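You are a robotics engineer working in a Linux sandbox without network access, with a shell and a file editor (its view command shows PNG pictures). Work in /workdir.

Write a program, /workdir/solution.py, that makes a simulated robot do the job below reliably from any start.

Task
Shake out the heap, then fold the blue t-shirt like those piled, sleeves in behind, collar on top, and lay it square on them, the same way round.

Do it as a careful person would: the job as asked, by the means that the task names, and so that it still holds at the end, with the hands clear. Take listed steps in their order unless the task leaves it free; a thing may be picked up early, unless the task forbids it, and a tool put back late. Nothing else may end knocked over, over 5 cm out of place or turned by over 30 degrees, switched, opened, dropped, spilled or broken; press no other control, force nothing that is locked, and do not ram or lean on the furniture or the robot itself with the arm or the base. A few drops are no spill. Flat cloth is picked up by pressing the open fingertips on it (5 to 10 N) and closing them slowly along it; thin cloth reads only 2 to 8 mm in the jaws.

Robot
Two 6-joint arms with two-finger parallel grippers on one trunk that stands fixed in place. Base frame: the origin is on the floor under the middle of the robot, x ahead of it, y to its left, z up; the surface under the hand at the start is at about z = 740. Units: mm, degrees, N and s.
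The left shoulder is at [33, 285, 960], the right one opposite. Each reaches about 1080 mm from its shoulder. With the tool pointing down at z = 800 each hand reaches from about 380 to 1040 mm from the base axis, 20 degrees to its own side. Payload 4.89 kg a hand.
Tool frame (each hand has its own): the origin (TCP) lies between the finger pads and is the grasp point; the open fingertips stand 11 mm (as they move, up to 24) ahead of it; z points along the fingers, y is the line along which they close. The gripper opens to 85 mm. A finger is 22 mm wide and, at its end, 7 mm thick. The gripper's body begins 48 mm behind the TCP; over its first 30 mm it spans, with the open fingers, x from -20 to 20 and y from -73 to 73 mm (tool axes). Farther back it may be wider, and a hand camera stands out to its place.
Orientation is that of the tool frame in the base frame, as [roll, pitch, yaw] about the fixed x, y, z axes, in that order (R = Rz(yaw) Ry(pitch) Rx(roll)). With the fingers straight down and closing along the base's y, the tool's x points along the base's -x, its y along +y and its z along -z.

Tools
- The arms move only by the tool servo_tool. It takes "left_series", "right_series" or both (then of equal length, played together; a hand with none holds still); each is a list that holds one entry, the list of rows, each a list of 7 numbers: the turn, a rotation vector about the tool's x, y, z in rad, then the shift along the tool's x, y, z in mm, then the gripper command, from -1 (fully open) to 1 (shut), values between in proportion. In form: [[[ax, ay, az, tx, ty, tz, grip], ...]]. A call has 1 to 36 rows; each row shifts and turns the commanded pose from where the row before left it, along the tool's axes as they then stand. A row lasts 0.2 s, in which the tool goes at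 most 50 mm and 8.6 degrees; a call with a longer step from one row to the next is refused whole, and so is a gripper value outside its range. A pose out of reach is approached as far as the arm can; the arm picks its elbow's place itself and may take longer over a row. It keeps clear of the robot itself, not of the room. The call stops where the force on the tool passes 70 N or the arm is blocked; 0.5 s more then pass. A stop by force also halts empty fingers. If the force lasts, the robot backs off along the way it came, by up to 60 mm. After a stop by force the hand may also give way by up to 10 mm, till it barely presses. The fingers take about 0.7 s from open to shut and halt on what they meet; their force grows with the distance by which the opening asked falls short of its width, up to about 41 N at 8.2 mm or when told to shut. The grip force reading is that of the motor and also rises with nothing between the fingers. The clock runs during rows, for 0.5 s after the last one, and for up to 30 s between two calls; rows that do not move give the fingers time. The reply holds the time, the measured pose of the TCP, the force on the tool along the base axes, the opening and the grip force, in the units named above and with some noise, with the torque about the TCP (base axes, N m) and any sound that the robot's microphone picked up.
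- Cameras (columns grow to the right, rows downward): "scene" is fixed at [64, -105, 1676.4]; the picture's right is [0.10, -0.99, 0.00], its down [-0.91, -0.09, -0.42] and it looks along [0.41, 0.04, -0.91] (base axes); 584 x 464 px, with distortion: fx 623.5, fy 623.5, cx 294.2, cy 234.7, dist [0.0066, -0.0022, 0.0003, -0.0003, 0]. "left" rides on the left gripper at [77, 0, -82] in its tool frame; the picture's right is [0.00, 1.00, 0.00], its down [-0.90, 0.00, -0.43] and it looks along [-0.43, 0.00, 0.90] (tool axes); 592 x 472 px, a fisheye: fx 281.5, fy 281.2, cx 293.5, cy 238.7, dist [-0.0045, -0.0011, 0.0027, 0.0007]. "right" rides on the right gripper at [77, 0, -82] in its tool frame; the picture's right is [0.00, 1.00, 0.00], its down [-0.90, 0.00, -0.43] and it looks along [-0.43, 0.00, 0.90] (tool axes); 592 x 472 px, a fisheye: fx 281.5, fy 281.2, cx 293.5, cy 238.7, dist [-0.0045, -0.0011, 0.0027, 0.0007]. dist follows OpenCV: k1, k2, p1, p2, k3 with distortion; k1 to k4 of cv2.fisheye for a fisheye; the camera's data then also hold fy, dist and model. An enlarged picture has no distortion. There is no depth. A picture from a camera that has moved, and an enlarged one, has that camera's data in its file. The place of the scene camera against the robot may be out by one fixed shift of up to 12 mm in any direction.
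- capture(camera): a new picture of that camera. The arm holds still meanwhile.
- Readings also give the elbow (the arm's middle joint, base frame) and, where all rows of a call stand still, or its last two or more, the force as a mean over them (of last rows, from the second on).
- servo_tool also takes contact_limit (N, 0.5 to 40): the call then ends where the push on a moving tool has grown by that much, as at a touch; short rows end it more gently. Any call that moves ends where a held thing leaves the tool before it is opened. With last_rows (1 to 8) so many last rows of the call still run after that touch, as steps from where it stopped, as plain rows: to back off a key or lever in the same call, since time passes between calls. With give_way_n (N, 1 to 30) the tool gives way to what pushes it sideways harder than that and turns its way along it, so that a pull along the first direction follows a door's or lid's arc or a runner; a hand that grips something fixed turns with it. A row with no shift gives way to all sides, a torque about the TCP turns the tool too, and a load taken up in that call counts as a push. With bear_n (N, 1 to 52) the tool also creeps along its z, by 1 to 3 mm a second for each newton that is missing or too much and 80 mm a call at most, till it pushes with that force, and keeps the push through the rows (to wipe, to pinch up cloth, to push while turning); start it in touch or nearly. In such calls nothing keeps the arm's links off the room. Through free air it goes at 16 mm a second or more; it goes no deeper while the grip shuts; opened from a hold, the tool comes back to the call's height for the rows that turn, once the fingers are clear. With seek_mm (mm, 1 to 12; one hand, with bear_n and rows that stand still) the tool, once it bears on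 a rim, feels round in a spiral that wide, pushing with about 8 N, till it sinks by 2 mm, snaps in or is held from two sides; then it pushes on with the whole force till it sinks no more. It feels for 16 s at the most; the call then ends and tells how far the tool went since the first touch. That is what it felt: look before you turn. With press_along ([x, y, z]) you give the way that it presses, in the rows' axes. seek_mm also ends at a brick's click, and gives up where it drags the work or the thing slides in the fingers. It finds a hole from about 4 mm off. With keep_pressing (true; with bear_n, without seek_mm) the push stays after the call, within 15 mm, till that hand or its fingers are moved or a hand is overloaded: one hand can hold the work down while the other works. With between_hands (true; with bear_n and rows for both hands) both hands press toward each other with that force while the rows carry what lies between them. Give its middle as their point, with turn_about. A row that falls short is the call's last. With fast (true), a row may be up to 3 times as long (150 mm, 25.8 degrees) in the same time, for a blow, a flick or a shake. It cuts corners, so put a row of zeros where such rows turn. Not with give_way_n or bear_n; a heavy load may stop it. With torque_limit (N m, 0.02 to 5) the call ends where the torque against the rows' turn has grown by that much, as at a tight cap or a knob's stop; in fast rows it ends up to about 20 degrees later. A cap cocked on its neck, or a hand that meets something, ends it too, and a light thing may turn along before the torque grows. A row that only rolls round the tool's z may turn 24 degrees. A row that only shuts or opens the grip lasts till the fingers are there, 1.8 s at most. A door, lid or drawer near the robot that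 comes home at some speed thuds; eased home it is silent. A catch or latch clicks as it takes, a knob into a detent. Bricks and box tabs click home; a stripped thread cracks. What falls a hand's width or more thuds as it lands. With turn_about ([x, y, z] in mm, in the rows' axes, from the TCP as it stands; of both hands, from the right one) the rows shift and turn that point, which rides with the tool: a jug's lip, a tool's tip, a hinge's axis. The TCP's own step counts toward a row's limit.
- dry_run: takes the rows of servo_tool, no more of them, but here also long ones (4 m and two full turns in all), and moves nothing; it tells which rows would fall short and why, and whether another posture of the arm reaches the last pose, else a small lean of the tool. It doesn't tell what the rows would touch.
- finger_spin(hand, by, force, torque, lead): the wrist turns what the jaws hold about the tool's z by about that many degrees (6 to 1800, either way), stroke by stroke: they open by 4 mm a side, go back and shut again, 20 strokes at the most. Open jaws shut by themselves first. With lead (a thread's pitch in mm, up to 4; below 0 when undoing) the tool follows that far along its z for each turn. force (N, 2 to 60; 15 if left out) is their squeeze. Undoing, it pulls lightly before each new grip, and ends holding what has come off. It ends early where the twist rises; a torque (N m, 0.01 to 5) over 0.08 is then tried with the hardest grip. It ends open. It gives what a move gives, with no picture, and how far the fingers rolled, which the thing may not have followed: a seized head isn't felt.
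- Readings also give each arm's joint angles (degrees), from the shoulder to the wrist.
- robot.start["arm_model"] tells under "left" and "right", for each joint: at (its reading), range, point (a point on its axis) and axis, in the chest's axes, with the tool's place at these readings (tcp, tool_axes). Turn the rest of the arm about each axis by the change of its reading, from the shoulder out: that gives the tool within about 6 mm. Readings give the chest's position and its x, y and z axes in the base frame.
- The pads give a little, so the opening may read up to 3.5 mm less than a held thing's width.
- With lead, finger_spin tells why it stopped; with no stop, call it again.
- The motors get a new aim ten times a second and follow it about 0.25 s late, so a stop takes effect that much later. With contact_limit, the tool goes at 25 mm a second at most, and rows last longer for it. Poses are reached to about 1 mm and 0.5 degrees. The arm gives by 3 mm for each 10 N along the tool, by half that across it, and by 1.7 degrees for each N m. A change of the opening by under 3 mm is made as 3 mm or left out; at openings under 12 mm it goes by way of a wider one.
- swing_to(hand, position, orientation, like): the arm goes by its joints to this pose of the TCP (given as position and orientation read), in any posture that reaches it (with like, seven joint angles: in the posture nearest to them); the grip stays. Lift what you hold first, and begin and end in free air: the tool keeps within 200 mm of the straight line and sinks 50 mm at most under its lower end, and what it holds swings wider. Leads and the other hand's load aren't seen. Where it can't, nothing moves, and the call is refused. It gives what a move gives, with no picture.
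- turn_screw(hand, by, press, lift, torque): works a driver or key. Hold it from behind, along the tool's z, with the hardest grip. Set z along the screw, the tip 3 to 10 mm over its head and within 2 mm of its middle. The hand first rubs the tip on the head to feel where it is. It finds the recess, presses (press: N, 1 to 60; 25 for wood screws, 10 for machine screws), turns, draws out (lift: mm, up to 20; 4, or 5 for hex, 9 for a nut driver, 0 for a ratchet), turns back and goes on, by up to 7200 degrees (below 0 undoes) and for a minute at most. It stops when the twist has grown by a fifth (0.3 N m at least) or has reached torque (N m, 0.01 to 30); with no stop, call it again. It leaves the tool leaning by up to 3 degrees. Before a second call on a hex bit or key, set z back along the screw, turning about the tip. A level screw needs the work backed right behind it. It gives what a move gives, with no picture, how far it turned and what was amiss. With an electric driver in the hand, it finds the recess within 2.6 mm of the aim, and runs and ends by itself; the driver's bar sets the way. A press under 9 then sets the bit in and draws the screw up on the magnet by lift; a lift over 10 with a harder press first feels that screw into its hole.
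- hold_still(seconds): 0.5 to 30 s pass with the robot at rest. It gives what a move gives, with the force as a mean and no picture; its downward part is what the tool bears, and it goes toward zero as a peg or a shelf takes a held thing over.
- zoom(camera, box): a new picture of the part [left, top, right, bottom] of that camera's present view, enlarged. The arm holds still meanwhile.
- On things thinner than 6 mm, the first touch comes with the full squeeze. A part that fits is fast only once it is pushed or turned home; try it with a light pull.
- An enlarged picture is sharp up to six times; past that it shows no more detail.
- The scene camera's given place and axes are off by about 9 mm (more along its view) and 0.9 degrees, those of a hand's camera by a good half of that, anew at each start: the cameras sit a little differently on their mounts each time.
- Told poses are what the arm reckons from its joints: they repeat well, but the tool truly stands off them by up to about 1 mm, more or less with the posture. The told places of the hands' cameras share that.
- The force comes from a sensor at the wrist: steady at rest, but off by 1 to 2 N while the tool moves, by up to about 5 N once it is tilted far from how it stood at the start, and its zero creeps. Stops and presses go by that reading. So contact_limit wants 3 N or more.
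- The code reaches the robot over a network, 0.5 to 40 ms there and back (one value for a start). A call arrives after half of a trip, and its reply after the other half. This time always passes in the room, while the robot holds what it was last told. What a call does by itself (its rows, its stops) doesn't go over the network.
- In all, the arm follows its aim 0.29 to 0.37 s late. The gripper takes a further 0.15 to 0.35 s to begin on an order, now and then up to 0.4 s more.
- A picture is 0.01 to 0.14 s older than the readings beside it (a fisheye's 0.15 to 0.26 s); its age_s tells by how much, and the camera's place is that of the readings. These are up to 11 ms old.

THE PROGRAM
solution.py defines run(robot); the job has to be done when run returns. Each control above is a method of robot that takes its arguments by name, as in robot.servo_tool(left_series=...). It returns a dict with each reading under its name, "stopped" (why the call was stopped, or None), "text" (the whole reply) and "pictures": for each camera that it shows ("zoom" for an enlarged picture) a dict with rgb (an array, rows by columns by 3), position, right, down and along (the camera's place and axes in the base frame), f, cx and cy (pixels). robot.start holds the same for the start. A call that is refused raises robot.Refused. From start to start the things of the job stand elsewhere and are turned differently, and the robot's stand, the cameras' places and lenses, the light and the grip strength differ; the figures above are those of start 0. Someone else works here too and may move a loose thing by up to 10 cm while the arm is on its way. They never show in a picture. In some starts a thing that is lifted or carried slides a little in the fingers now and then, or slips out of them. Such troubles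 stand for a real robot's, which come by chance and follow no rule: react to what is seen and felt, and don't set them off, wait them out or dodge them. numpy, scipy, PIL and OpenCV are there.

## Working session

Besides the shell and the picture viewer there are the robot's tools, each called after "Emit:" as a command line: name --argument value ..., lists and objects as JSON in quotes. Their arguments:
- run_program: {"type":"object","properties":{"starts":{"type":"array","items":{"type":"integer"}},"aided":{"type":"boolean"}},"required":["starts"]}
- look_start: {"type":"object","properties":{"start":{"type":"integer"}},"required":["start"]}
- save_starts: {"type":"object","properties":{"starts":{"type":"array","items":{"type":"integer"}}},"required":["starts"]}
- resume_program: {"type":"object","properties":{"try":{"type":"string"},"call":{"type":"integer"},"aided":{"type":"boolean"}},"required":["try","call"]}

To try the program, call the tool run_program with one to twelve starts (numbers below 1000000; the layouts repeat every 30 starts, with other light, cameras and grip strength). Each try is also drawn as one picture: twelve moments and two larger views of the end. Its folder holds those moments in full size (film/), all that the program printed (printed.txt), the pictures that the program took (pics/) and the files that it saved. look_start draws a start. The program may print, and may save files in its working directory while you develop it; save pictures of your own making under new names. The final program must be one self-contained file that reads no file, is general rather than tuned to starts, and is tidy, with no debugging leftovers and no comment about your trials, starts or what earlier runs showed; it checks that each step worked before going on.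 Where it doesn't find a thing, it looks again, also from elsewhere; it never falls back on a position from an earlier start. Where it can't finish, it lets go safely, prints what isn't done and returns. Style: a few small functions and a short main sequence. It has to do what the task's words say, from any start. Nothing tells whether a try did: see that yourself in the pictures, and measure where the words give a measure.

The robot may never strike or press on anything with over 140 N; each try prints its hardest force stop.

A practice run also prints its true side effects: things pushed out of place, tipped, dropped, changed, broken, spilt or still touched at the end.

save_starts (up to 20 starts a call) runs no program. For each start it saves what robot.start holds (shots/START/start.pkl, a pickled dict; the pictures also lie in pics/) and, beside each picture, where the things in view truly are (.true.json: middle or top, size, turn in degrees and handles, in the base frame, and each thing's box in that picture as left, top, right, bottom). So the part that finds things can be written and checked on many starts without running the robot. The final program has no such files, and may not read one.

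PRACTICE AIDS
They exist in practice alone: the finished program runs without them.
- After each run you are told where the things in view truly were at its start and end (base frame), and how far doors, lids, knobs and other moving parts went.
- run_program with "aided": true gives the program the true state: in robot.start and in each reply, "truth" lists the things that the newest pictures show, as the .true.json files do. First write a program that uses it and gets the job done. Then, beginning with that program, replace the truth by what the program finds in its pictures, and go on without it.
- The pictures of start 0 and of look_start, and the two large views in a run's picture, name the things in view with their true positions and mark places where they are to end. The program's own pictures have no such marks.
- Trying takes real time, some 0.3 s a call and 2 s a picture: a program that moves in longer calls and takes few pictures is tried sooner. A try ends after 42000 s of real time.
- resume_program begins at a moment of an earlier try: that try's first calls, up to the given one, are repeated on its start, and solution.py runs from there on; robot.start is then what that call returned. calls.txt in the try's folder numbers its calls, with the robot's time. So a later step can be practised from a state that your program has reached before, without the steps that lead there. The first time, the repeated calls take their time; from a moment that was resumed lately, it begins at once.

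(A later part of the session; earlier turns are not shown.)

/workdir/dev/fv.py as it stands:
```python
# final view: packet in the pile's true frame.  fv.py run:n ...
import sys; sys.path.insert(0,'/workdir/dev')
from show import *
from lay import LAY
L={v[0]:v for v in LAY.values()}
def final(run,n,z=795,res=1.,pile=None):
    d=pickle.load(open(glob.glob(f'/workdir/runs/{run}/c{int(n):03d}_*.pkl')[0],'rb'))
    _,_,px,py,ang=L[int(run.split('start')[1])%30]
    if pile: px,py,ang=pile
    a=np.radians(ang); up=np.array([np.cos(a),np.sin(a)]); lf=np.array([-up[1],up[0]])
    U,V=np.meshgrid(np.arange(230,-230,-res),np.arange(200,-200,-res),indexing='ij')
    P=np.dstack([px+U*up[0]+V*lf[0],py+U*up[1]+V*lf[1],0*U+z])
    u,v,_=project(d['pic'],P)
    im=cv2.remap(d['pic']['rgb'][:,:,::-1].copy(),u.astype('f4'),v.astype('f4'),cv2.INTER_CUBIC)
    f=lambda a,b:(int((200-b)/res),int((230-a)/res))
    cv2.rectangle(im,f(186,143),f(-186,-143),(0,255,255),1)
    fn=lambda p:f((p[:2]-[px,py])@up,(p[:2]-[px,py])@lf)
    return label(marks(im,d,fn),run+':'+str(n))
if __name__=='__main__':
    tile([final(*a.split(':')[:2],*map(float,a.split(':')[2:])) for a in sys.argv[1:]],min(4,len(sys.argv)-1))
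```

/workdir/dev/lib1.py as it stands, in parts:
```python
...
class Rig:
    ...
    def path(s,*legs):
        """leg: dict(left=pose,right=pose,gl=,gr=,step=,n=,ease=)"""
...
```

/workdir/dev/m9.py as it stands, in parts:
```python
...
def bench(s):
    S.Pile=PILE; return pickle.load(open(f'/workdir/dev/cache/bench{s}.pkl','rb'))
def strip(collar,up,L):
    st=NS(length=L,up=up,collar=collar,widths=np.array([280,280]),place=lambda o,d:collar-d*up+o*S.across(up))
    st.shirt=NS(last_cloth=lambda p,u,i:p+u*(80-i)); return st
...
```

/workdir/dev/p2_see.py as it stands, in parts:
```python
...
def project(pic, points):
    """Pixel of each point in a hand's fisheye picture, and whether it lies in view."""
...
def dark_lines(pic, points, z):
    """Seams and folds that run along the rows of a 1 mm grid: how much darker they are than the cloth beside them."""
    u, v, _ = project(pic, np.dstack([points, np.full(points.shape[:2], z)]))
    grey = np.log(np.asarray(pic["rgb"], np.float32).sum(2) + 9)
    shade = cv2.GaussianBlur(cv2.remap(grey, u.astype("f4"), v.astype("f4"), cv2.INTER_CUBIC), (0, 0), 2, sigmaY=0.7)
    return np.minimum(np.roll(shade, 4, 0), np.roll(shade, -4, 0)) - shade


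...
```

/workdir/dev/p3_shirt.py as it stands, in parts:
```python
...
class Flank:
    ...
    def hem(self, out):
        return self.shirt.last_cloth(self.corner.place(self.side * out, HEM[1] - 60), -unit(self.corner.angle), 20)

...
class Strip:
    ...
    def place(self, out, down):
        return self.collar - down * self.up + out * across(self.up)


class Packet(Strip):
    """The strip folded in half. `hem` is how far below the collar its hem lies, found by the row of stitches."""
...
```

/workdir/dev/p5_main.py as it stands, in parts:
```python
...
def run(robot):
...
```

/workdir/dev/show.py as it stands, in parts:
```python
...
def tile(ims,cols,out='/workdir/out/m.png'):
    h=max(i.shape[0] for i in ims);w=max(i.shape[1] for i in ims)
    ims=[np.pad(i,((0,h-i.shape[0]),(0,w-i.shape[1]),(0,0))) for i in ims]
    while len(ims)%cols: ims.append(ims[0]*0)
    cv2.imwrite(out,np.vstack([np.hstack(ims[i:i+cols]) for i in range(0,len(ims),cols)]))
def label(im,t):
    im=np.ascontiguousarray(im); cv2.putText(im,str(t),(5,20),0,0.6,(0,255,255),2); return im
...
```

Emit:
run_program --starts '[125,128,131,136,141,143]' --aided false

```text
start 125: the program ran to its end; ended at 238 s after 120 calls; force stops 0; side effects: none; picture: runs/039_start125/film.png
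truly, at the start (base frame, mm): blue works t-shirt middle [662.0, 38.0, 786.0], its own corners (two of the hem, then the upper outer ends) [[756.0, -13.0, 742.0], [726.0, 8.0, 741.0], [762.0, 69.0, 770.0], [760.0, 55.0, 744.0]], the middle of its top edge [606.0, 65.0, 819.0], 12% lying open; folded blue t-shirt middle [685.0, -319.0, 777.0], turned -79.0 degrees; folded blue t-shirt middle [698.0, -305.0, 757.0], turned -81.0 degrees; shirt board middle [680.0, -316.0, 744.0], turned -80.0 degrees
truly, at the end (base frame, mm): blue works t-shirt middle [659.0, -325.0, 799.0], its own corners (two of the hem, then the upper outer ends) [[762.0, -191.0, 796.0], [779.0, -369.0, 800.0], [681.0, -254.0, 813.0], [714.0, -353.0, 799.0]], the middle of its top edge [829.0, -296.0, 789.0], 28% lying open
Steps: survey, heap, tip, ends, side, side, near side, far side, half, pile
The shirt lies folded on the pile.

start 128: the program ran to its end; ended at 380 s after 180 calls; force stops 0; side effects: none; picture: runs/039_start128/film.png
truly, at the start (base frame, mm): blue works t-shirt middle [456.0, 23.0, 786.0], its own corners (two of the hem, then the upper outer ends) [[553.0, -23.0, 742.0], [522.0, -4.0, 741.0], [555.0, 59.0, 770.0], [553.0, 45.0, 744.0]], the middle of its top edge [399.0, 46.0, 819.0], 12% lying open; folded blue t-shirt middle [636.0, -359.0, 777.0], turned -76.0 degrees; folded blue t-shirt middle [649.0, -348.0, 757.0], turned -79.0 degrees; shirt board middle [631.0, -356.0, 744.0], turned -78.0 degrees
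truly, at the end (base frame, mm): blue works t-shirt middle [538.0, 206.0, 744.0], its own corners (two of the hem, then the upper outer ends) [[722.0, -159.0, 742.0], [339.0, -136.0, 749.0], [527.0, 377.0, 747.0], [865.0, 370.0, 750.0]], the middle of its top edge [523.0, 512.0, 742.0], 81% lying open
Steps: survey, heap, tip, ends, side, side, near side, far side, half, heap, tip, ends, ends, tip, ends, side, side
Not done: the shirt is not folded and laid on the pile.

start 131: the program ran to its end; ended at 226 s after 119 calls; force stops 1, the hardest at 70 N; side effects: none; picture: runs/039_start131/film.png
truly, at the start (base frame, mm): blue works t-shirt middle [418.0, 34.0, 786.0], its own corners (two of the hem, then the upper outer ends) [[507.0, -25.0, 742.0], [479.0, -2.0, 741.0], [521.0, 55.0, 770.0], [518.0, 42.0, 744.0]], the middle of its top edge [365.0, 66.0, 819.0], 13% lying open; folded blue t-shirt middle [548.0, -408.0, 777.0], turned -71.0 degrees; folded blue t-shirt middle [559.0, -402.0, 757.0], turned -74.0 degrees; shirt board middle [543.0, -406.0, 744.0], turned -72.0 degrees
truly, at the end (base frame, mm): blue works t-shirt middle [526.0, -411.0, 799.0], its own corners (two of the hem, then the upper outer ends) [[644.0, -319.0, 796.0], [658.0, -424.0, 795.0], [549.0, -339.0, 807.0], [566.0, -438.0, 794.0]], the middle of its top edge [702.0, -362.0, 789.0], 29% lying open
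Looking again: stopped in row 10 (left hand): the force on the tool passed its limit at 70 N (the readings are from after the stop); the commanded pose is now the measured one
Steps: survey, heap, tip, ends, side, side, near side, far side, half, pile
The shirt lies folded on the pile.

start 136: the program ran to its end; ended at 245 s after 128 calls; force stops 0; side effects: none; picture: runs/039_start136/film.png
truly, at the start (base frame, mm): blue works t-shirt middle [714.0, 80.0, 786.0], its own corners (two of the hem, then the upper outer ends) [[817.0, 51.0, 742.0], [784.0, 65.0, 741.0], [805.0, 133.0, 771.0], [806.0, 118.0, 744.0]], the middle of its top edge [654.0, 94.0, 819.0], 12% lying open; folded blue t-shirt middle [742.0, -363.0, 777.0], turned -79.0 degrees; folded blue t-shirt middle [755.0, -350.0, 757.0], turned -81.0 degrees
truly, at the end (base frame, mm): blue works t-shirt middle [719.0, -371.0, 799.0], its own corners (two of the hem, then the upper outer ends) [[844.0, -289.0, 796.0], [824.0, -418.0, 805.0], [724.0, -310.0, 804.0], [780.0, -417.0, 801.0]], the middle of its top edge [901.0, -330.0, 789.0], 28% lying open
Steps: survey, heap, tip, ends, ends, side, side, near side, far side, half, pile
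The shirt lies folded on the pile.

start 141: the program ran to its end; ended at 386 s after 186 calls; force stops 1, the hardest at 70 N; side effects: none; picture: runs/039_start141/film.png
truly, at the start (base frame, mm): blue works t-shirt middle [488.0, 72.0, 786.0], its own corners (two of the hem, then the upper outer ends) [[592.0, 50.0, 742.0], [558.0, 61.0, 741.0], [575.0, 130.0, 770.0], [577.0, 116.0, 744.0]], the middle of its top edge [426.0, 81.0, 819.0], 12% lying open; folded blue t-shirt middle [500.0, -349.0, 777.0], turned -96.0 degrees; folded blue t-shirt middle [516.0, -351.0, 757.0], turned -99.0 degrees; shirt board middle [496.0, -345.0, 744.0], turned -97.0 degrees
truly, at the end (base frame, mm): blue works t-shirt middle [536.0, 261.0, 744.0], its own corners (two of the hem, then the upper outer ends) [[764.0, -88.0, 742.0], [305.0, -111.0, 748.0], [503.0, 410.0, 748.0], [847.0, 455.0, 747.0]], the middle of its top edge [492.0, 566.0, 742.0], 86% lying open
Looking again: stopped in row 10 (left hand): the force on the tool passed its limit at 70 N (the readings are from after the stop); the commanded pose is now the measured one
Steps: survey, heap, tip, ends, side, side, near side, far side, half, heap, tip, ends, tip, ends, tip, ends, side, side
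Not done: the shirt is not folded and laid on the pile.

start 143: the program ran to its end; ended at 229 s after 119 calls; force stops 0; side effects: none; picture: runs/039_start143/film.png
truly, at the start (base frame, mm): blue works t-shirt middle [536.0, -70.0, 786.0], its own corners (two of the hem, then the upper outer ends) [[632.0, -117.0, 742.0], [602.0, -98.0, 741.0], [635.0, -35.0, 770.0], [633.0, -49.0, 744.0]], the middle of its top edge [479.0, -46.0, 819.0], 12% lying open; folded blue t-shirt middle [658.0, -344.0, 777.0], turned -99.0 degrees; folded blue t-shirt middle [674.0, -343.0, 757.0], turned -102.0 degrees; shirt board middle [654.0, -339.0, 744.0], turned -101.0 degrees
truly, at the end (base frame, mm): blue works t-shirt middle [637.0, -339.0, 799.0], its own corners (two of the hem, then the upper outer ends) [[777.0, -299.0, 796.0], [750.0, -406.0, 792.0], [688.0, -282.0, 806.0], [683.0, -404.0, 798.0]], the middle of its top edge [808.0, -377.0, 789.0], 28% lying open
Steps: survey, heap, tip, ends, side, side, near side, far side, half, pile
The shirt lies folded on the pile.
```

```bash
cd /workdir; for s in 125 128 131 136 141 143; do echo "== $s"; grep -E '^(===|strip|neat|hem|top|pins|TROUBLE|finished|crease|mount|pile|stroke|collar)' runs/039_start$s/log.txt | cut -c1-220 | sed -e "s/'survey', //" ; done
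```

```text
== 125
mount left [4. 3.]
mount right [-2.  4.]
=== look ['survey'] extent 270.74 area 45988
=== look ['heap'] extent 590.0 area 89108
=== look ['heap', 'tip'] extent 754.92 area 131904
=== look ['heap', 'tip', 'ends'] extent 780.43 area 196544
=== look ['heap', 'tip', 'ends', 'side'] extent 779.03 area 307396
=== look ['heap', 'tip', 'ends', 'side', 'side'] extent 733.35 area 270692
=== look ['heap', 'tip', 'ends', 'side', 'side', 'near side'] extent 739.93 area 259680
crease [134.7 137.9] 5.19
=== look ['heap', 'tip', 'ends', 'side', 'side', 'near side', 'far side'] extent 713.52 area 176200
strip [497.4 600.2] 94.07 len 680.48 w [260.3 269.5] bulge 9.73 skew 0.65 letters 60
neat True
collar due [517.3 320.7] held 643.72 hang 261.72
collar seen [515.9 335. ]
=== look ['heap', 'tip', 'ends', 'side', 'side', 'near side', 'far side', 'half'] extent 433.67 area 100812
hem 86 86
strip [508.5 341.1] 95.25 len 372.05 w [274.2 278.5] bulge 4.33 skew 3.2 letters 0
neat True
pins {'left': array([626.3, 295.7]), 'right': array([401., 275.])} hem 86 inner 98 bite 84
pile [ 681.6 -318.4] 10.85 352.49 277.66
top True over 0.0 print [ -6.7 -14.9] turn 3.82 short 3.93 curl 0 0
stroke [ 797.8 -302.9  781.    14.7    0.     0. ] rise -0.4
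top True over 0.0 print [ -3.5 -15.9] turn 4.44 short 0.78 curl 0 0
finished ['heap', 'tip', 'ends', 'side', 'side', 'near side', 'far side', 'half', 'pile'] 6277.26
== 128
mount left [4. 0.]
mount right [-4. -4.]
=== look ['survey'] extent 287.2 area 47268
=== look ['heap'] extent 580.53 area 86916
=== look ['heap', 'tip'] extent 779.45 area 134184
=== look ['heap', 'tip', 'ends'] extent 718.34 area 209756
=== look ['heap', 'tip', 'ends', 'side'] extent 777.96 area 291116
=== look ['heap', 'tip', 'ends', 'side', 'side'] extent 750.84 area 273600
=== look ['heap', 'tip', 'ends', 'side', 'side', 'near side'] extent 732.35 area 257280
crease [142.2 126.6] 2.8
=== look ['heap', 'tip', 'ends', 'side', 'side', 'near side', 'far side'] extent 714.56 area 182272
strip [453.7 536.5] 91.06 len 681.11 w [271.1 276.6] bulge 2.87 skew 5.42 letters 0
neat True
collar due [457.7 320. ] held 645.11 hang 263.11
collar seen [455.7 335.2]
=== look ['heap', 'tip', 'ends', 'side', 'side', 'near side', 'far side', 'half'] extent 429.61 area 100748
hem 106 102
strip [456.8 340.9] 90.75 len 378.14 w [271.3 277.8] bulge 4.78 skew 3.02 letters 0
neat True
=== look ['heap', 'tip', 'ends', 'side', 'side', 'near side', 'far side', 'half', 'heap'] extent 555.8 area 78076
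=== look ['heap', 'tip', 'ends', 'side', 'side', 'near side', 'far side', 'half', 'heap', 'tip'] extent 776.0 area 120464
=== look ['heap', 'tip', 'ends', 'side', 'side', 'near side', 'far side', 'half', 'heap', 'tip', 'ends'] extent 714.34 area 185024
=== look ['heap', 'tip', 'ends', 'side', 'side', 'near side', 'far side', 'half', 'heap', 'tip', 'ends', 'ends'] extent 734.46 area 196092
=== look ['heap', 'tip', 'ends', 'side', 'side', 'near side', 'far side', 'half', 'heap', 'tip', 'ends', 'ends', 'tip'] extent 697.22 area 93752
=== look ['heap', 'tip', 'ends', 'side', 'side', 'near side', 'far side', 'half', 'heap', 'tip', 'ends', 'ends', 'tip', 'ends'] extent 697.83 area 97592
=== look ['heap', 'tip', 'ends', 'side', 'side', 'near side', 'far side', 'half', 'heap', 'tip', 'ends', 'ends', 'tip', 'ends', 'side'] extent 742.88 area 266812
finished ['heap', 'tip', 'ends', 'side', 'side', 'near side', 'far side', 'half', 'heap', 'tip', 'ends', 'ends', 'tip', 'ends', 'side', 'side'] 10108.9
== 131
mount left [ 3. -9.]
mount right [ 1. -3.]
=== look ['survey'] extent 286.81 area 45612
=== look ['heap'] extent 593.06 area 88308
=== look ['heap', 'tip'] extent 758.38 area 144748
=== look ['heap', 'tip', 'ends'] extent 742.27 area 224592
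TROUBLE stopped in row 10 (left hand): the force on the tool passed its limit at 70 N (the readings are from after the stop); the commanded pose is now the measured one
=== look ['heap', 'tip', 'ends'] extent 748.17 area 222048
=== look ['heap', 'tip', 'ends', 'side'] extent 767.39 area 296964
=== look ['heap', 'tip', 'ends', 'side', 'side'] extent 764.81 area 283100
=== look ['heap', 'tip', 'ends', 'side', 'side', 'near side'] extent 748.29 area 260460
crease [139.8 138.1] 3.64
=== look ['heap', 'tip', 'ends', 'side', 'side', 'near side', 'far side'] extent 714.29 area 179060
strip [450.7 534.5] 90.44 len 681.19 w [263.6 273.9] bulge 6.04 skew 5.74 letters 0
neat True
collar due [452.3 320. ] held 643.19 hang 261.19
collar seen [457.1 338.6]
=== look ['heap', 'tip', 'ends', 'side', 'side', 'near side', 'far side', 'half'] extent 429.19 area 99644
hem 60 62
strip [459.4 340. ] 88.5 len 377.97 w [270.9 290.9] bulge 2.63 skew 2.11 letters 0
neat True
pins {'left': array([569.3, 282.2]), 'right': array([346.5, 288. ])} hem 84.94 inner 96.94 bite 84
pile [ 546.  -407.1] 18.01 353.54 277.88
top True over 0.0 print [ 4.6 -1.7] turn -3.26 short -6.82 curl 23 0
finished ['heap', 'tip', 'ends', 'side', 'side', 'near side', 'far side', 'half', 'pile'] 5927.99
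== 136
mount left [ 5. -1.]
mount right [-7.  6.]
=== look ['survey'] extent 281.8 area 43736
=== look ['heap'] extent 526.0 area 74392
=== look ['heap', 'tip'] extent 726.99 area 122360
=== look ['heap', 'tip', 'ends'] extent 787.72 area 224804
=== look ['heap', 'tip', 'ends', 'ends'] extent 765.39 area 225064
=== look ['heap', 'tip', 'ends', 'ends', 'side'] extent 803.22 area 305664
=== look ['heap', 'tip', 'ends', 'ends', 'side', 'side'] extent 750.04 area 277804
=== look ['heap', 'tip', 'ends', 'ends', 'side', 'side', 'near side'] extent 736.82 area 267068
crease [136.2 152.4] 4.68
=== look ['heap', 'tip', 'ends', 'ends', 'side', 'side', 'near side', 'far side'] extent 723.62 area 183860
strip [593.1 567. ] 89.21 len 683.52 w [269.3 281.8] bulge 4.62 skew 2.95 letters 0
neat True
collar due [589.6 320. ] held 647.42 hang 265.42
collar seen [600.3 346.5]
=== look ['heap', 'tip', 'ends', 'ends', 'side', 'side', 'near side', 'far side', 'half'] extent 434.83 area 101308
hem 79 69
strip [603.5 336.9] 89.25 len 368.3 w [276.4 277.2] bulge 3.72 skew 2.04 letters 0
neat True
pins {'left': array([717.1, 286.5]), 'right': array([488.7, 289.4])} hem 79 inner 91 bite 84
pile [ 737.8 -362.8] 11.12 364.72 287.68
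top True over 0.0 print [-13.1 -15.4] turn 1.42 short 16.47 curl 0 0
stroke [ 848.9 -353.5  781.    12.5    0.     0. ] rise -0.15
top True over 0.0 print [ -2.1 -14.2] turn 1.58 short 5.43 curl 0 0
finished ['heap', 'tip', 'ends', 'ends', 'side', 'side', 'near side', 'far side', 'half', 'pile'] 6783.81
== 141
mount left [-3. -6.]
mount right [ 2. -1.]
=== look ['survey'] extent 289.07 area 44488
=== look ['heap'] extent 594.41 area 104536
=== look ['heap', 'tip'] extent 764.96 area 135768
=== look ['heap', 'tip', 'ends'] extent 770.13 area 228760
=== look ['heap', 'tip', 'ends', 'side'] extent 791.1 area 297088
=== look ['heap', 'tip', 'ends', 'side', 'side'] extent 757.11 area 286648
=== look ['heap', 'tip', 'ends', 'side', 'side', 'near side'] extent 745.42 area 264680
crease [136.2 143. ] 1.84
=== look ['heap', 'tip', 'ends', 'side', 'side', 'near side', 'far side'] extent 715.51 area 181236
strip [436.2 575. ] 90.85 len 683.97 w [278.2 265. ] bulge 3.8 skew 1.45 letters 0
neat True
collar due [440. 320.] held 644.47 hang 262.47
collar seen [451.6 343.2]
=== look ['heap', 'tip', 'ends', 'side', 'side', 'near side', 'far side', 'half'] extent 426.0 area 97916
hem 106 104
strip [448. 343.] 92.25 len 375.42 w [273.2 281.1] bulge 2.32 skew 1.22 letters 0
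neat True
=== look ['heap', 'tip', 'ends', 'side', 'side', 'near side', 'far side', 'half', 'heap'] extent 558.66 area 81092
=== look ['heap', 'tip', 'ends', 'side', 'side', 'near side', 'far side', 'half', 'heap', 'tip'] extent 778.61 area 113300
=== look ['heap', 'tip', 'ends', 'side', 'side', 'near side', 'far side', 'half', 'heap', 'tip', 'ends'] extent 796.3 area 216016
=== look ['heap', 'tip', 'ends', 'side', 'side', 'near side', 'far side', 'half', 'heap', 'tip', 'ends', 'tip'] extent 727.98 area 99024
=== look ['heap', 'tip', 'ends', 'side', 'side', 'near side', 'far side', 'half', 'heap', 'tip', 'ends', 'tip', 'ends'] extent 772.58 area 94624
=== look ['heap', 'tip', 'ends', 'side', 'side', 'near side', 'far side', 'half', 'heap', 'tip', 'ends', 'tip', 'ends', 'tip'] extent 762.09 area 106188
=== look ['heap', 'tip', 'ends', 'side', 'side', 'near side', 'far side', 'half', 'heap', 'tip', 'ends', 'tip', 'ends', 'tip', 'ends'] extent 756.21 area 224880
TROUBLE stopped in row 10 (left hand): the force on the tool passed its limit at 70 N (the readings are from after the stop); the commanded pose is now the measured one
=== look ['heap', 'tip', 'ends', 'side', 'side', 'near side', 'far side', 'half', 'heap', 'tip', 'ends', 'tip', 'ends', 'tip', 'ends'] extent 764.26 area 228160
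=== look ['heap', 'tip', 'ends', 'side', 'side', 'near side', 'far side', 'half', 'heap', 'tip', 'ends', 'tip', 'ends', 'tip', 'ends', 'side'] extent 774.83 area 280332
finished ['heap', 'tip', 'ends', 'side', 'side', 'near side', 'far side', 'half', 'heap', 'tip', 'ends', 'tip', 'ends', 'tip', 'ends', 'side', 'side'] 9888.54
== 143
mount left [0. 0.]
mount right [ 5. -2.]
=== look ['survey'] extent 271.9 area 45308
=== look ['heap'] extent 568.59 area 82204
=== look ['heap', 'tip'] extent 749.34 area 115888
=== look ['heap', 'tip', 'ends'] extent 732.06 area 196184
=== look ['heap', 'tip', 'ends', 'side'] extent 748.68 area 301300
=== look ['heap', 'tip', 'ends', 'side', 'side'] extent 753.39 area 275516
=== look ['heap', 'tip', 'ends', 'side', 'side', 'near side'] extent 737.96 area 258240
crease [137.  136.3] 3.42
=== look ['heap', 'tip', 'ends', 'side', 'side', 'near side', 'far side'] extent 710.97 area 183128
strip [467.3 557.5] 89.65 len 678.11 w [272.7 281. ] bulge 3.59 skew 1.08 letters 0
neat True
collar due [465.8 320. ] held 640.11 hang 258.11
collar seen [465.7 343.6]
=== look ['heap', 'tip', 'ends', 'side', 'side', 'near side', 'far side', 'half'] extent 440.11 area 102180
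hem 91 91
strip [464.5 345.4] 90.5 len 376.22 w [271.4 287.9] bulge 7.44 skew 1.76 letters 0
neat True
pins {'left': array([576.7, 285.3]), 'right': array([353.3, 283.4])} hem 91 inner 103 bite 84
pile [ 654.9 -341.5] -9.71 348.02 273.3
top True over 0.0 print [ -0.6 -11.1] turn -0.39 short -4.44 curl 0 16
stroke [ 774.5 -374.2  781.   -10.1    0.     0. ] rise -0.54
top True over 0.0 print [  2.7 -10.7] turn 0.15 short -7.68 curl 0 0
finished ['heap', 'tip', 'ends', 'side', 'side', 'near side', 'far side', 'half', 'pile'] 6278.49
```

```bash
cd /workdir; for s in 131 141; do echo "== $s"; grep -B14 -A6 '^TROUBLE' runs/039_start$s/log.txt | cut -c1-200; done; grep -B14 -A4 '^TROUBLE' runs/031_start67/log.txt | cut -c1-200; cat dev/t23.py; cat dev/tv.py; cat dev/show.py
```

```text
== 131
#40 rows 8 t=83.6 (+3.7) real 49 |l [ 573  355 1106] F[ 0.  -0.3  0.4] w85.1 |r [ 574  -55 1104] F[-0.1  0.4  0.5] w85.1 
190.0 894.0 564.0 [ 546.  -409.6] 17.89 -222.89
#41 cap left
#42 cap right
=== look ['survey', 'heap', 'tip', 'ends'] extent 742.27 area 224592
flank 1 score 0.89 share 1.0 [439.8 424.5] 136.22 corner 0.67 False letters 0.0
flank -1 score 0.47 share 0.6 [497.3 495.1] 95.41 corner 0.54 False letters 0.0
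side {'left': array([370.2, 269.5]), 'right': array([ 790., -164.])} 54
#43 rows 7 t=87.4 (+3.8) real 45 |l [373 265 780] F[0.2 0.3 0.1] w50.4 |r [ 787 -164  781] F[ 0.2  0.  -0.4] w50.4 
#44 rows 3 t=88.6 (+1.2) real 44 |l [374 267 764] F[0.9 0.5 4.9] w50.4 |r [ 788 -162  762] F[-0.2 -0.3  1.7] w50.4 
press left 738.6 4.8 right 737.4 2.1
#45 rows 3 t=89.8 (+1.2) real 44 |r [ 789 -162  762] F[-2.   1.7  6.8] w50.4 
press right 735.6 7.2
#46 rows 10 t=93.0 (+3.2) real 120 |l [385 278 768] F[-0.4  0.   3.5] w4.4 |r [ 778 -174  765] F[-1.2  0.7  2.7] w4.0 stopped in row 10 (left hand): the force on the tool passed its limit at 70 N (the
TROUBLE stopped in row 10 (left hand): the force on the tool passed its limit at 70 N (the readings are from after the stop); the commanded pose is now the measured one
snap trouble
#47 cap scene
#48 rows 3 t=95.7 (+2.7) real 56 |l [382 280 913] F[-0.3 -0.1  0.3] w40.5 |r [ 781 -175  913] F[-0.3  0.2  0.4] w40.0 
#49 rows 4 t=97.2 (+1.5) real 4 |l [ 573  354 1104] F[-0.1  0.4  0. ] w84.7 |r [ 571  -54 1104] F[-0.2  0.3 -0.1] w85.1 
190.0 894.0 564.0 [ 546.  -409.6] 17.89 -222.89
#50 cap left
== 141
stretch 783.14 1.65 0.65
#156 rows 24 t=331.5 (+5.7) real 138 |l [837 597 781] F[-0.8 -0.8  0. ] w4.5 |r [ 837 -132  783] F[ 0.1  0.5 -0.3] w4.5 
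#157 rows 8 t=334.2 (+2.7) real 65 |l [ 599  411 1104] F[ 0.3  0.4 -0.2] w84.8 |r [ 600  -19 1104] F[0.5 0.2 0.4] w85.2 
232.0 948.0 620.0 [ 495.9 -346.7] -6.02 -188.62
#158 cap left
#159 cap right
=== look ['survey', 'heap', 'tip', 'ends', 'side', 'side', 'near side', 'far side', 'half', 'heap', 'tip', 'ends', 'tip', 'ends', 'tip', 'ends'] extent 756.21 area 224880
flank 1 score 0.87 share 1.0 [484.2 463.8] 137.23 corner 0.5 False letters 2376.0
flank -1 score 0.48 share 0.6 [544.4 543.9] 94.75 corner 0.58 False letters 1376.0
side {'left': array([419.6, 305.6]), 'right': array([ 842., -128.])} 54
#160 rows 7 t=337.3 (+3.1) real 25 |l [418 304 782] F[-0.1  0.3  0.2] w50.0 |r [ 838 -126  778] F[0.  0.1 1. ] w50.5 
#161 rows 3 t=338.6 (+1.3) real 44 |l [420 305 763] F[-0.2 -0.1  5.2] w50.0 |r [ 841 -127  763] F[-0.6  0.7  4.4] w50.5 
press left 737.3 5.0 right 737.3 3.4
#162 rows 10 t=341.2 (+2.6) real 80 |l [432 314 766] F[-0.5  0.5  3.8] w3.2 |r [ 831 -136  767] F[-1.2  0.3  5.4] w4.8 stopped in row 10 (left hand): the force on the tool passed its limit at 70 N (th
TROUBLE stopped in row 10 (left hand): the force on the tool passed its limit at 70 N (the readings are from after the stop); the commanded pose is now the measured one
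snap trouble
#163 cap scene
#164 rows 3 t=343.3 (+2.1) real 59 |l [431 314 913] F[-0.2  0.2  0.3] w40.5 |r [ 832 -136  913] F[ 0.4 -0.1  0.2] w39.5 
#165 rows 4 t=345.5 (+2.2) real 7 |l [ 599  411 1104] F[-0.1 -0.1 -0.1] w85.2 |r [ 600  -18 1104] F[0.1 0.2 0.2] w85.2 
232.0 948.0 620.0 [ 495.9 -346.7] -6.02 -188.62
#166 cap left
stretch 794.04 3.25 0.75
#104 rows 25 t=217.9 (+5.8) real 147 |l [787 531 781] F[-1.5  0.1 -1.1] w4.0 |r [ 786 -185  781] F[-0.3  0.4  0.6] w4.0 
#105 rows 8 t=220.8 (+2.9) real 50 |l [ 573  347 1104] F[-0.9 -0.4 -0.7] w84.8 |r [ 574  -72 1104] F[-0.4 -0.4 -0.2] w85.2 
190.0 898.0 556.0 [ 498.5 -408.9] -11.25 -240.61
#106 cap left
#107 cap right [[815, -210, 743], [490, 65, 741], [776, 549, 742], [351, 68, 744]] [506.0, 415.0, 742.0] 0.58
=== look ['survey', 'heap', 'tip', 'ends', 'ends', 'tip', 'ends', 'ends', 'tip', 'ends'] extent 759.39 area 197476
flank 1 score 0.79 share 0.95 [477.7 414.9] 133.96 corner 0.5 False letters 2256.0
flank -1 score 0.05 share 0.49 [336.  122.4] 173.03 corner 0.0 False letters 0.0
side {'left': array([408.4, 256.3]), 'right': array([ 790., -178.])} 54
#108 rows 7 t=223.9 (+3.1) real 17 |l [406 255 781] F[-0.3 -0.3  0.1] w50.0 |r [ 788 -175  778] F[-0.2 -0.2  0.8] w50.4 
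#109 rows 3 t=225.2 (+1.3) real 40 |l [409 256 763] F[-1.6  0.   5.8] w50.0 |r [ 790 -177  765] F[-0.1 -0.2  6. ] w50.4 
press left 736.9 5.7 right 737.1 5.2
#110 rows 10 t=228.2 (+3.0) real 96 |l [423 266 767] F[-0.1 -1.   0.4] w4.0 |r [ 779 -188  769] F[0.2 1.1 3. ] w4.0 stopped in row 10 (left hand): the force on the tool passed its limit at 70 N (the r
TROUBLE stopped in row 10 (left hand): the force on the tool passed its limit at 70 N (the readings are from after the stop); the commanded pose is now the measured one
snap trouble
#111 cap scene
#112 rows 3 t=230.1 (+1.9) real 46 |l [422 267 912] F[-0.5 -0.8 -0.9] w40.0 |r [ 780 -188  913] F[-0.3 -0.1 -0.2] w40.0 
#113 rows 4 t=231.6 (+1.5) real 3 |l [ 574  347 1104] F[ 0.   0.  -0.7] w85.2 |r [ 574  -71 1104] F[-0.5 -0.3  0.1] w85.2 
import sys,glob,pickle,re,os,time; sys.path[:0]=['/workdir','/workdir/dev']
import numpy as np, solution as S, looks as L, cv2
from show import tile,label
ims=[]
for d in sorted(sum([glob.glob('/workdir/runs/'+p) for p in sys.argv[1:]],[])):
    if not os.path.exists(d+'/log.txt'): continue
    log=open(d+'/log.txt').read(); run=d.split('/')[-1]
    m=re.search(r'#(\d+) cap left\n(?:#.*\n)?strip.* len 3\d\d',log)
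    if not m: continue
    p=L.pic(run,m[1])['pic']
    try: st=S.Strip(S.Shirt([p],L.bench(run),750),True)
    except Exception as e: print(run,e); continue
    h=st.hem(p)
    print(run,round(st.length),round(2*st.length+6-677),h)
    down,out=np.mgrid[0:150,-120:121][...,None]; r=S.dark_lines(p,st.place(out,down),754)
    im=cv2.cvtColor(np.clip(r*3000+60,0,255).astype('u1'),cv2.COLOR_GRAY2BGR); im=cv2.resize(im,None,fx=1.9,fy=1.9)
    for j,y in zip((12,228),h+14): cv2.circle(im,(int(j*1.9),int((y+.5)*1.9)),4,(0,0,255),-1)
    ims.append(label(im,run[:3]+'_'+run[9:]))
tile(ims,4)
# top view from hand pictures with a 50 mm grid:  tv.py run cols x0,x1,y0,y1,z n1+n2 ...
import sys; sys.path.insert(0,'/workdir/dev')
from show import *
def topview(run,ns,xr,yr,z,res=1.25):
    acc=0;W=0
    for n in ns:
        d=pickle.load(open(glob.glob(f'/workdir/runs/{run}/c{int(n):03d}_*.pkl')[0],'rb'))
        im,ok=ortho(d['pic'],z,xr,yr,res)
        X=xr[1]-np.arange(im.shape[0])*res; Y=yr[1]-np.arange(im.shape[1])*res; p=d['pic']['position']
        w=ok*(((X[:,None]-p[0])**2+(Y[None]-p[1])**2+(p[2]-z)**2)/500**2)**-12*np.where(im.max(2)<45,1e-6,1)+1e-30
        acc=acc+im[:,:,::-1]*w[...,None];W=W+w
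        if d.get('truth'): T=d
    im=np.ascontiguousarray((acc/W[...,None]).astype('u1'))
    fn=lambda p:((yr[1]-p[1])/res,(xr[1]-p[0])/res)
    for x in range(-(-xr[0]//100)*100,xr[1],100):
        cv2.putText(im,str(x),(0,int((xr[1]-x)/res)),0,.35,(255,255,255),1)
        for y in range(-(-yr[0]//100)*100,yr[1],100):
            u,v=fn((x,y)); cv2.drawMarker(im,(int(u),int(v)),(255,255,255),0,5); cv2.putText(im,str(y),(int(u)-10,im.shape[0]-3),0,.35,(255,255,255),1)
    return label(marks(im,T,fn) if 'T' in dir() else im,ns[-1])
if __name__=='__main__':
    b=list(map(int,sys.argv[3].split(',')))
    tile([topview(sys.argv[1],a.split('+'),b[:2],b[2:4],b[4]) for a in sys.argv[4:]],int(sys.argv[2]))
import pickle,glob,sys,cv2,numpy as np
sys.path.insert(0,'/workdir/dev')
from geo import *
def load(pat):
    return [pickle.load(open(f,'rb')) for f in sorted(glob.glob(pat))]
def tile(ims,cols,out='/workdir/out/m.png'):
    h=max(i.shape[0] for i in ims);w=max(i.shape[1] for i in ims)
    ims=[np.pad(i,((0,h-i.shape[0]),(0,w-i.shape[1]),(0,0))) for i in ims]
    while len(ims)%cols: ims.append(ims[0]*0)
    cv2.imwrite(out,np.vstack([np.hstack(ims[i:i+cols]) for i in range(0,len(ims),cols)]))
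def label(im,t):
    im=np.ascontiguousarray(im); cv2.putText(im,str(t),(5,20),0,0.6,(0,255,255),2); return im
def marks(im,d,fn):
    if d.get('truth'):
        for i,p in enumerate(d['truth']['own_corners']+[d['truth']['neck']]):
            u,v=fn(np.array(p)); cv2.circle(im,(int(u),int(v)),4,(0,0,255),1); cv2.putText(im,'ABCDN'[i],(int(u)+4,int(v)),0,.45,(0,0,255),1)
    return im
def top(d,res=2.,xr=(200,1100),yr=(-250,750),z=745):
    im,ok=ortho(d['pic'],z,xr,yr,res); im=im[:,:,::-1].copy()
    return marks(im,d,lambda p:((yr[1]-p[1])/res,(xr[1]-p[0])/res))
def raw(d,flip=True):
    im=d['pic']['rgb'][:,:,::-1]; h,w=im.shape[:2]
    if flip: im=im[::-1,::-1]
    def fn(p):
        u,v,_=project(d['pic'],p); return (w-1-u,h-1-v) if flip else (u,v)
    return marks(im.copy(),d,fn)
import json
def pics(run):
    out=[]
    for f in sorted(glob.glob(f'{run}/pics/*.png')):
        p={k:(np.array(v) if isinstance(v,list) else v) for k,v in json.load(open(f[:-3]+'json')).items()}
        p['rgb']=cv2.imread(f)[:,:,::-1].copy(); out.append(dict(pic=p,name=f.split('/')[-1][:-4]))
    return out
```

```bash
cd /workdir; for s in 125 128 131 136 141 143; do echo "== $s"; grep -B4 '^hem' runs/039_start$s/log.txt | cut -c1-150; done; cat dev/t25.py; cat dev/vv.py; ls runs/039_start128 | head -20; ls runs/039_start128/film
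```

```text
== 125
=== look ['survey', 'heap', 'tip', 'ends', 'side', 'side', 'near side', 'far side', 'half'] extent 433.67 area 100812
#91 rows 14 t=191.9 (+4.5) real 14 |l [ 524  128 1123] F[-0.1 -0.2  0.1] w84.8 |r [ 681 -395 1122] F[ 0.2 -0.1 -0.1] w85.1 
#92 cap right
#93 cap left
hem 86 86
== 128
=== look ['survey', 'heap', 'tip', 'ends', 'side', 'side', 'near side', 'far side', 'half'] extent 429.61 area 100748
#90 rows 14 t=183.2 (+4.6) real 12 |l [ 457  124 1124] F[ 0.8 -0.6 -0.3] w85.3 |r [ 634 -436 1124] F[-0.5  0.6  0. ] w85.3 
#91 cap right
#92 cap left
hem 106 102
== 131
=== look ['survey', 'heap', 'tip', 'ends', 'side', 'side', 'near side', 'far side', 'half'] extent 429.19 area 99644
#96 rows 13 t=187.6 (+4.3) real 12 |l [ 452  122 1124] F[0.1 0.4 0.7] w85.1 |r [ 546 -486 1124] F[ 0.  -0.1  0. ] w85.1 
#97 cap right
#98 cap left
hem 60 62
== 136
=== look ['survey', 'heap', 'tip', 'ends', 'ends', 'side', 'side', 'near side', 'far side', 'half'] extent 434.83 area 101308
#99 rows 14 t=201.2 (+4.6) real 15 |l [ 593  123 1124] F[ 0.7 -0.4 -0.3] w85.3 |r [ 736 -441 1126] F[1.2 1.4 0.3] w85.3 
#100 cap right
#101 cap left
hem 79 69
== 141
=== look ['survey', 'heap', 'tip', 'ends', 'side', 'side', 'near side', 'far side', 'half'] extent 426.0 area 97916
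#89 rows 14 t=174.1 (+3.7) real 8 |l [ 448  130 1123] F[0.3 0.3 0.2] w85.2 |r [ 496 -424 1124] F[ 0.   0.2 -0.1] w84.8 
#90 cap right
#91 cap left
hem 106 104
== 143
=== look ['survey', 'heap', 'tip', 'ends', 'side', 'side', 'near side', 'far side', 'half'] extent 440.11 area 102180
#90 rows 14 t=185.0 (+3.8) real 11 |l [ 463  126 1124] F[-0.6 -0.2  0.4] w85.1 |r [ 655 -420 1125] F[ 0.   0.4 -0.2] w85.1 
#91 cap right
#92 cap left
hem 91 91
# every look at the top of the pile
import sys,re,glob; sys.path[:0]=['/workdir','/workdir/dev']
from fv import final
from show import tile
ims=[]
for d in sorted(sum([glob.glob('/workdir/runs/'+p) for p in sys.argv[2:]],[])):
    log=open(d+'/log.txt').read(); run=d.split('/')[-1]
    ims+=[final(run,n,795,float(sys.argv[1])) for n in re.findall(r'#(\d+) cap right.*\ntop ',log)]
tile(ims,min(len(ims),int(1900*float(sys.argv[1])/400)))
import sys; sys.path.insert(0,'/workdir/dev')
from show import *
ims=[]
for a in sys.argv[2:]:
    run,ns=a.split(':')
    for n in ns.split(','):
        f=glob.glob(f'/workdir/runs/{run}/c{int(n):03d}_*.pkl')[0]
        d=pickle.load(open(f,'rb')); d['truth']=None
        ims.append(label(raw(d,flip='scene' not in f),run[-2:]+':'+n))
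tile(ims,int(sys.argv[1]))
c002_left.pkl
c003_right.pkl
c006_left.pkl
c008_left.pkl
c011_right.pkl
c013_right.pkl
c014_right.pkl
c016_left.pkl
c017_right.pkl
c022_left.pkl
c023_right.pkl
c030_left.pkl
c031_right.pkl
c042_left.pkl
c043_right.pkl
c052_left.pkl
c053_right.pkl
c062_left.pkl
c063_right.pkl
c071_left.pkl
00_0s.png
01_18s.png
02_43s.png
03_66s.png
04_88s.png
05_117s.png
06_139s.png
07_179s.png
08_215s.png
09_258s.png
10_325s.png
11_380s.png
```

```bash
cd /workdir; cat > dev/t27.py <<'E'
# packets: top view and dark lines with the hem found
import sys,glob,pickle,re,os,time; sys.path[:0]=['/workdir','/workdir/dev']; os.chdir('/tmp')
import numpy as np, solution as S, looks as L, cv2
from show import tile,label
S.note=lambda *a: print(*a)
ims=[]
for d in sorted(sum([glob.glob('/workdir/runs/'+p) for p in sys.argv[1:]],[])):
    if not os.path.exists(d+'/log.txt'): continue
    log=open(d+'/log.txt').read(); run=d.split('/')[-1]
    m=re.search(r'#(\d+) cap left\n(?:#.*\n|hem.*\n)?strip.* len 3\d\d',log)
    if not m: continue
    p=L.pic(run,m[1])['pic']
    st=S.Packet(p,L.bench(run))
    print(run,round(st.length),round(2*st.length+6-677),st.hem)
    down,out=np.mgrid[-10:150,-150:151][...,None]; r=S.dark_lines(p,st.place(out,down),754)
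    im=cv2.cvtColor(np.clip(r*3000+60,0,255).astype('u1'),cv2.COLOR_GRAY2BGR)
    pts=st.place(out,down); u,v,_=S.project(p,np.dstack([pts,np.full(pts.shape[:2],754.)]))
    c=cv2.remap(p['rgb'][:,:,::-1].copy(),u.astype('f4'),v.astype('f4'),cv2.INTER_CUBIC).astype('f4')
    g=c.sum(2); lo,hi=np.percentile(g[40:,40:-40],[0.5,99.5]); g=np.clip((g-lo)/(hi-lo)*220+20,0,255).astype('u1')
    im=np.vstack([cv2.cvtColor(g,cv2.COLOR_GRAY2BGR),im]); im=cv2.resize(im,None,fx=1.9,fy=1.9)
    for j in (12,288): cv2.circle(im,(int(j*1.9),int((st.hem+10.5)*1.9)),4,(0,0,255),-1)
    ims.append(label(im,run[:3]+'_'+run[9:]))
tile(ims,3)
E
python dev/t27.py '039*'
```

```text
hem 88 86
039_start125 373 74 88
hem 101 103
039_start128 377 83 103
hem 59 62
039_start131 377 84 83.59689132790618
hem 81 68
039_start136 368 66 81
hem 91 83
039_start141 375 79 91
hem 91 91
039_start143 376 81 91
```

View /workdir/out/m.png

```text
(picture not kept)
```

```bash
cd /workdir; python dev/t25.py 0.75 '039*'; cat dev/fv.py
```

```text
# final view: packet in the pile's true frame.  fv.py run:n ...
import sys; sys.path.insert(0,'/workdir/dev')
from show import *
from lay import LAY
L={v[0]:v for v in LAY.values()}
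def final(run,n,z=795,res=1.,pile=None):
    d=pickle.load(open(glob.glob(f'/workdir/runs/{run}/c{int(n):03d}_*.pkl')[0],'rb'))
    _,_,px,py,ang=L[int(run.split('start')[1])%30]
    if pile: px,py,ang=pile
    a=np.radians(ang); up=np.array([np.cos(a),np.sin(a)]); lf=np.array([-up[1],up[0]])
    U,V=np.meshgrid(np.arange(230,-230,-res),np.arange(200,-200,-res),indexing='ij')
    P=np.dstack([px+U*up[0]+V*lf[0],py+U*up[1]+V*lf[1],0*U+z])
    u,v,_=project(d['pic'],P)
    im=cv2.remap(d['pic']['rgb'][:,:,::-1].copy(),u.astype('f4'),v.astype('f4'),cv2.INTER_CUBIC)
    f=lambda a,b:(int((200-b)/res),int((230-a)/res))
    cv2.rectangle(im,f(186,143),f(-186,-143),(0,255,255),1)
    fn=lambda p:f((p[:2]-[px,py])@up,(p[:2]-[px,py])@lf)
    return label(marks(im,d,fn),run+':'+str(n))
if __name__=='__main__':
    tile([final(*a.split(':')[:2],*map(float,a.split(':')[2:])) for a in sys.argv[1:]],min(4,len(sys.argv)-1))
```

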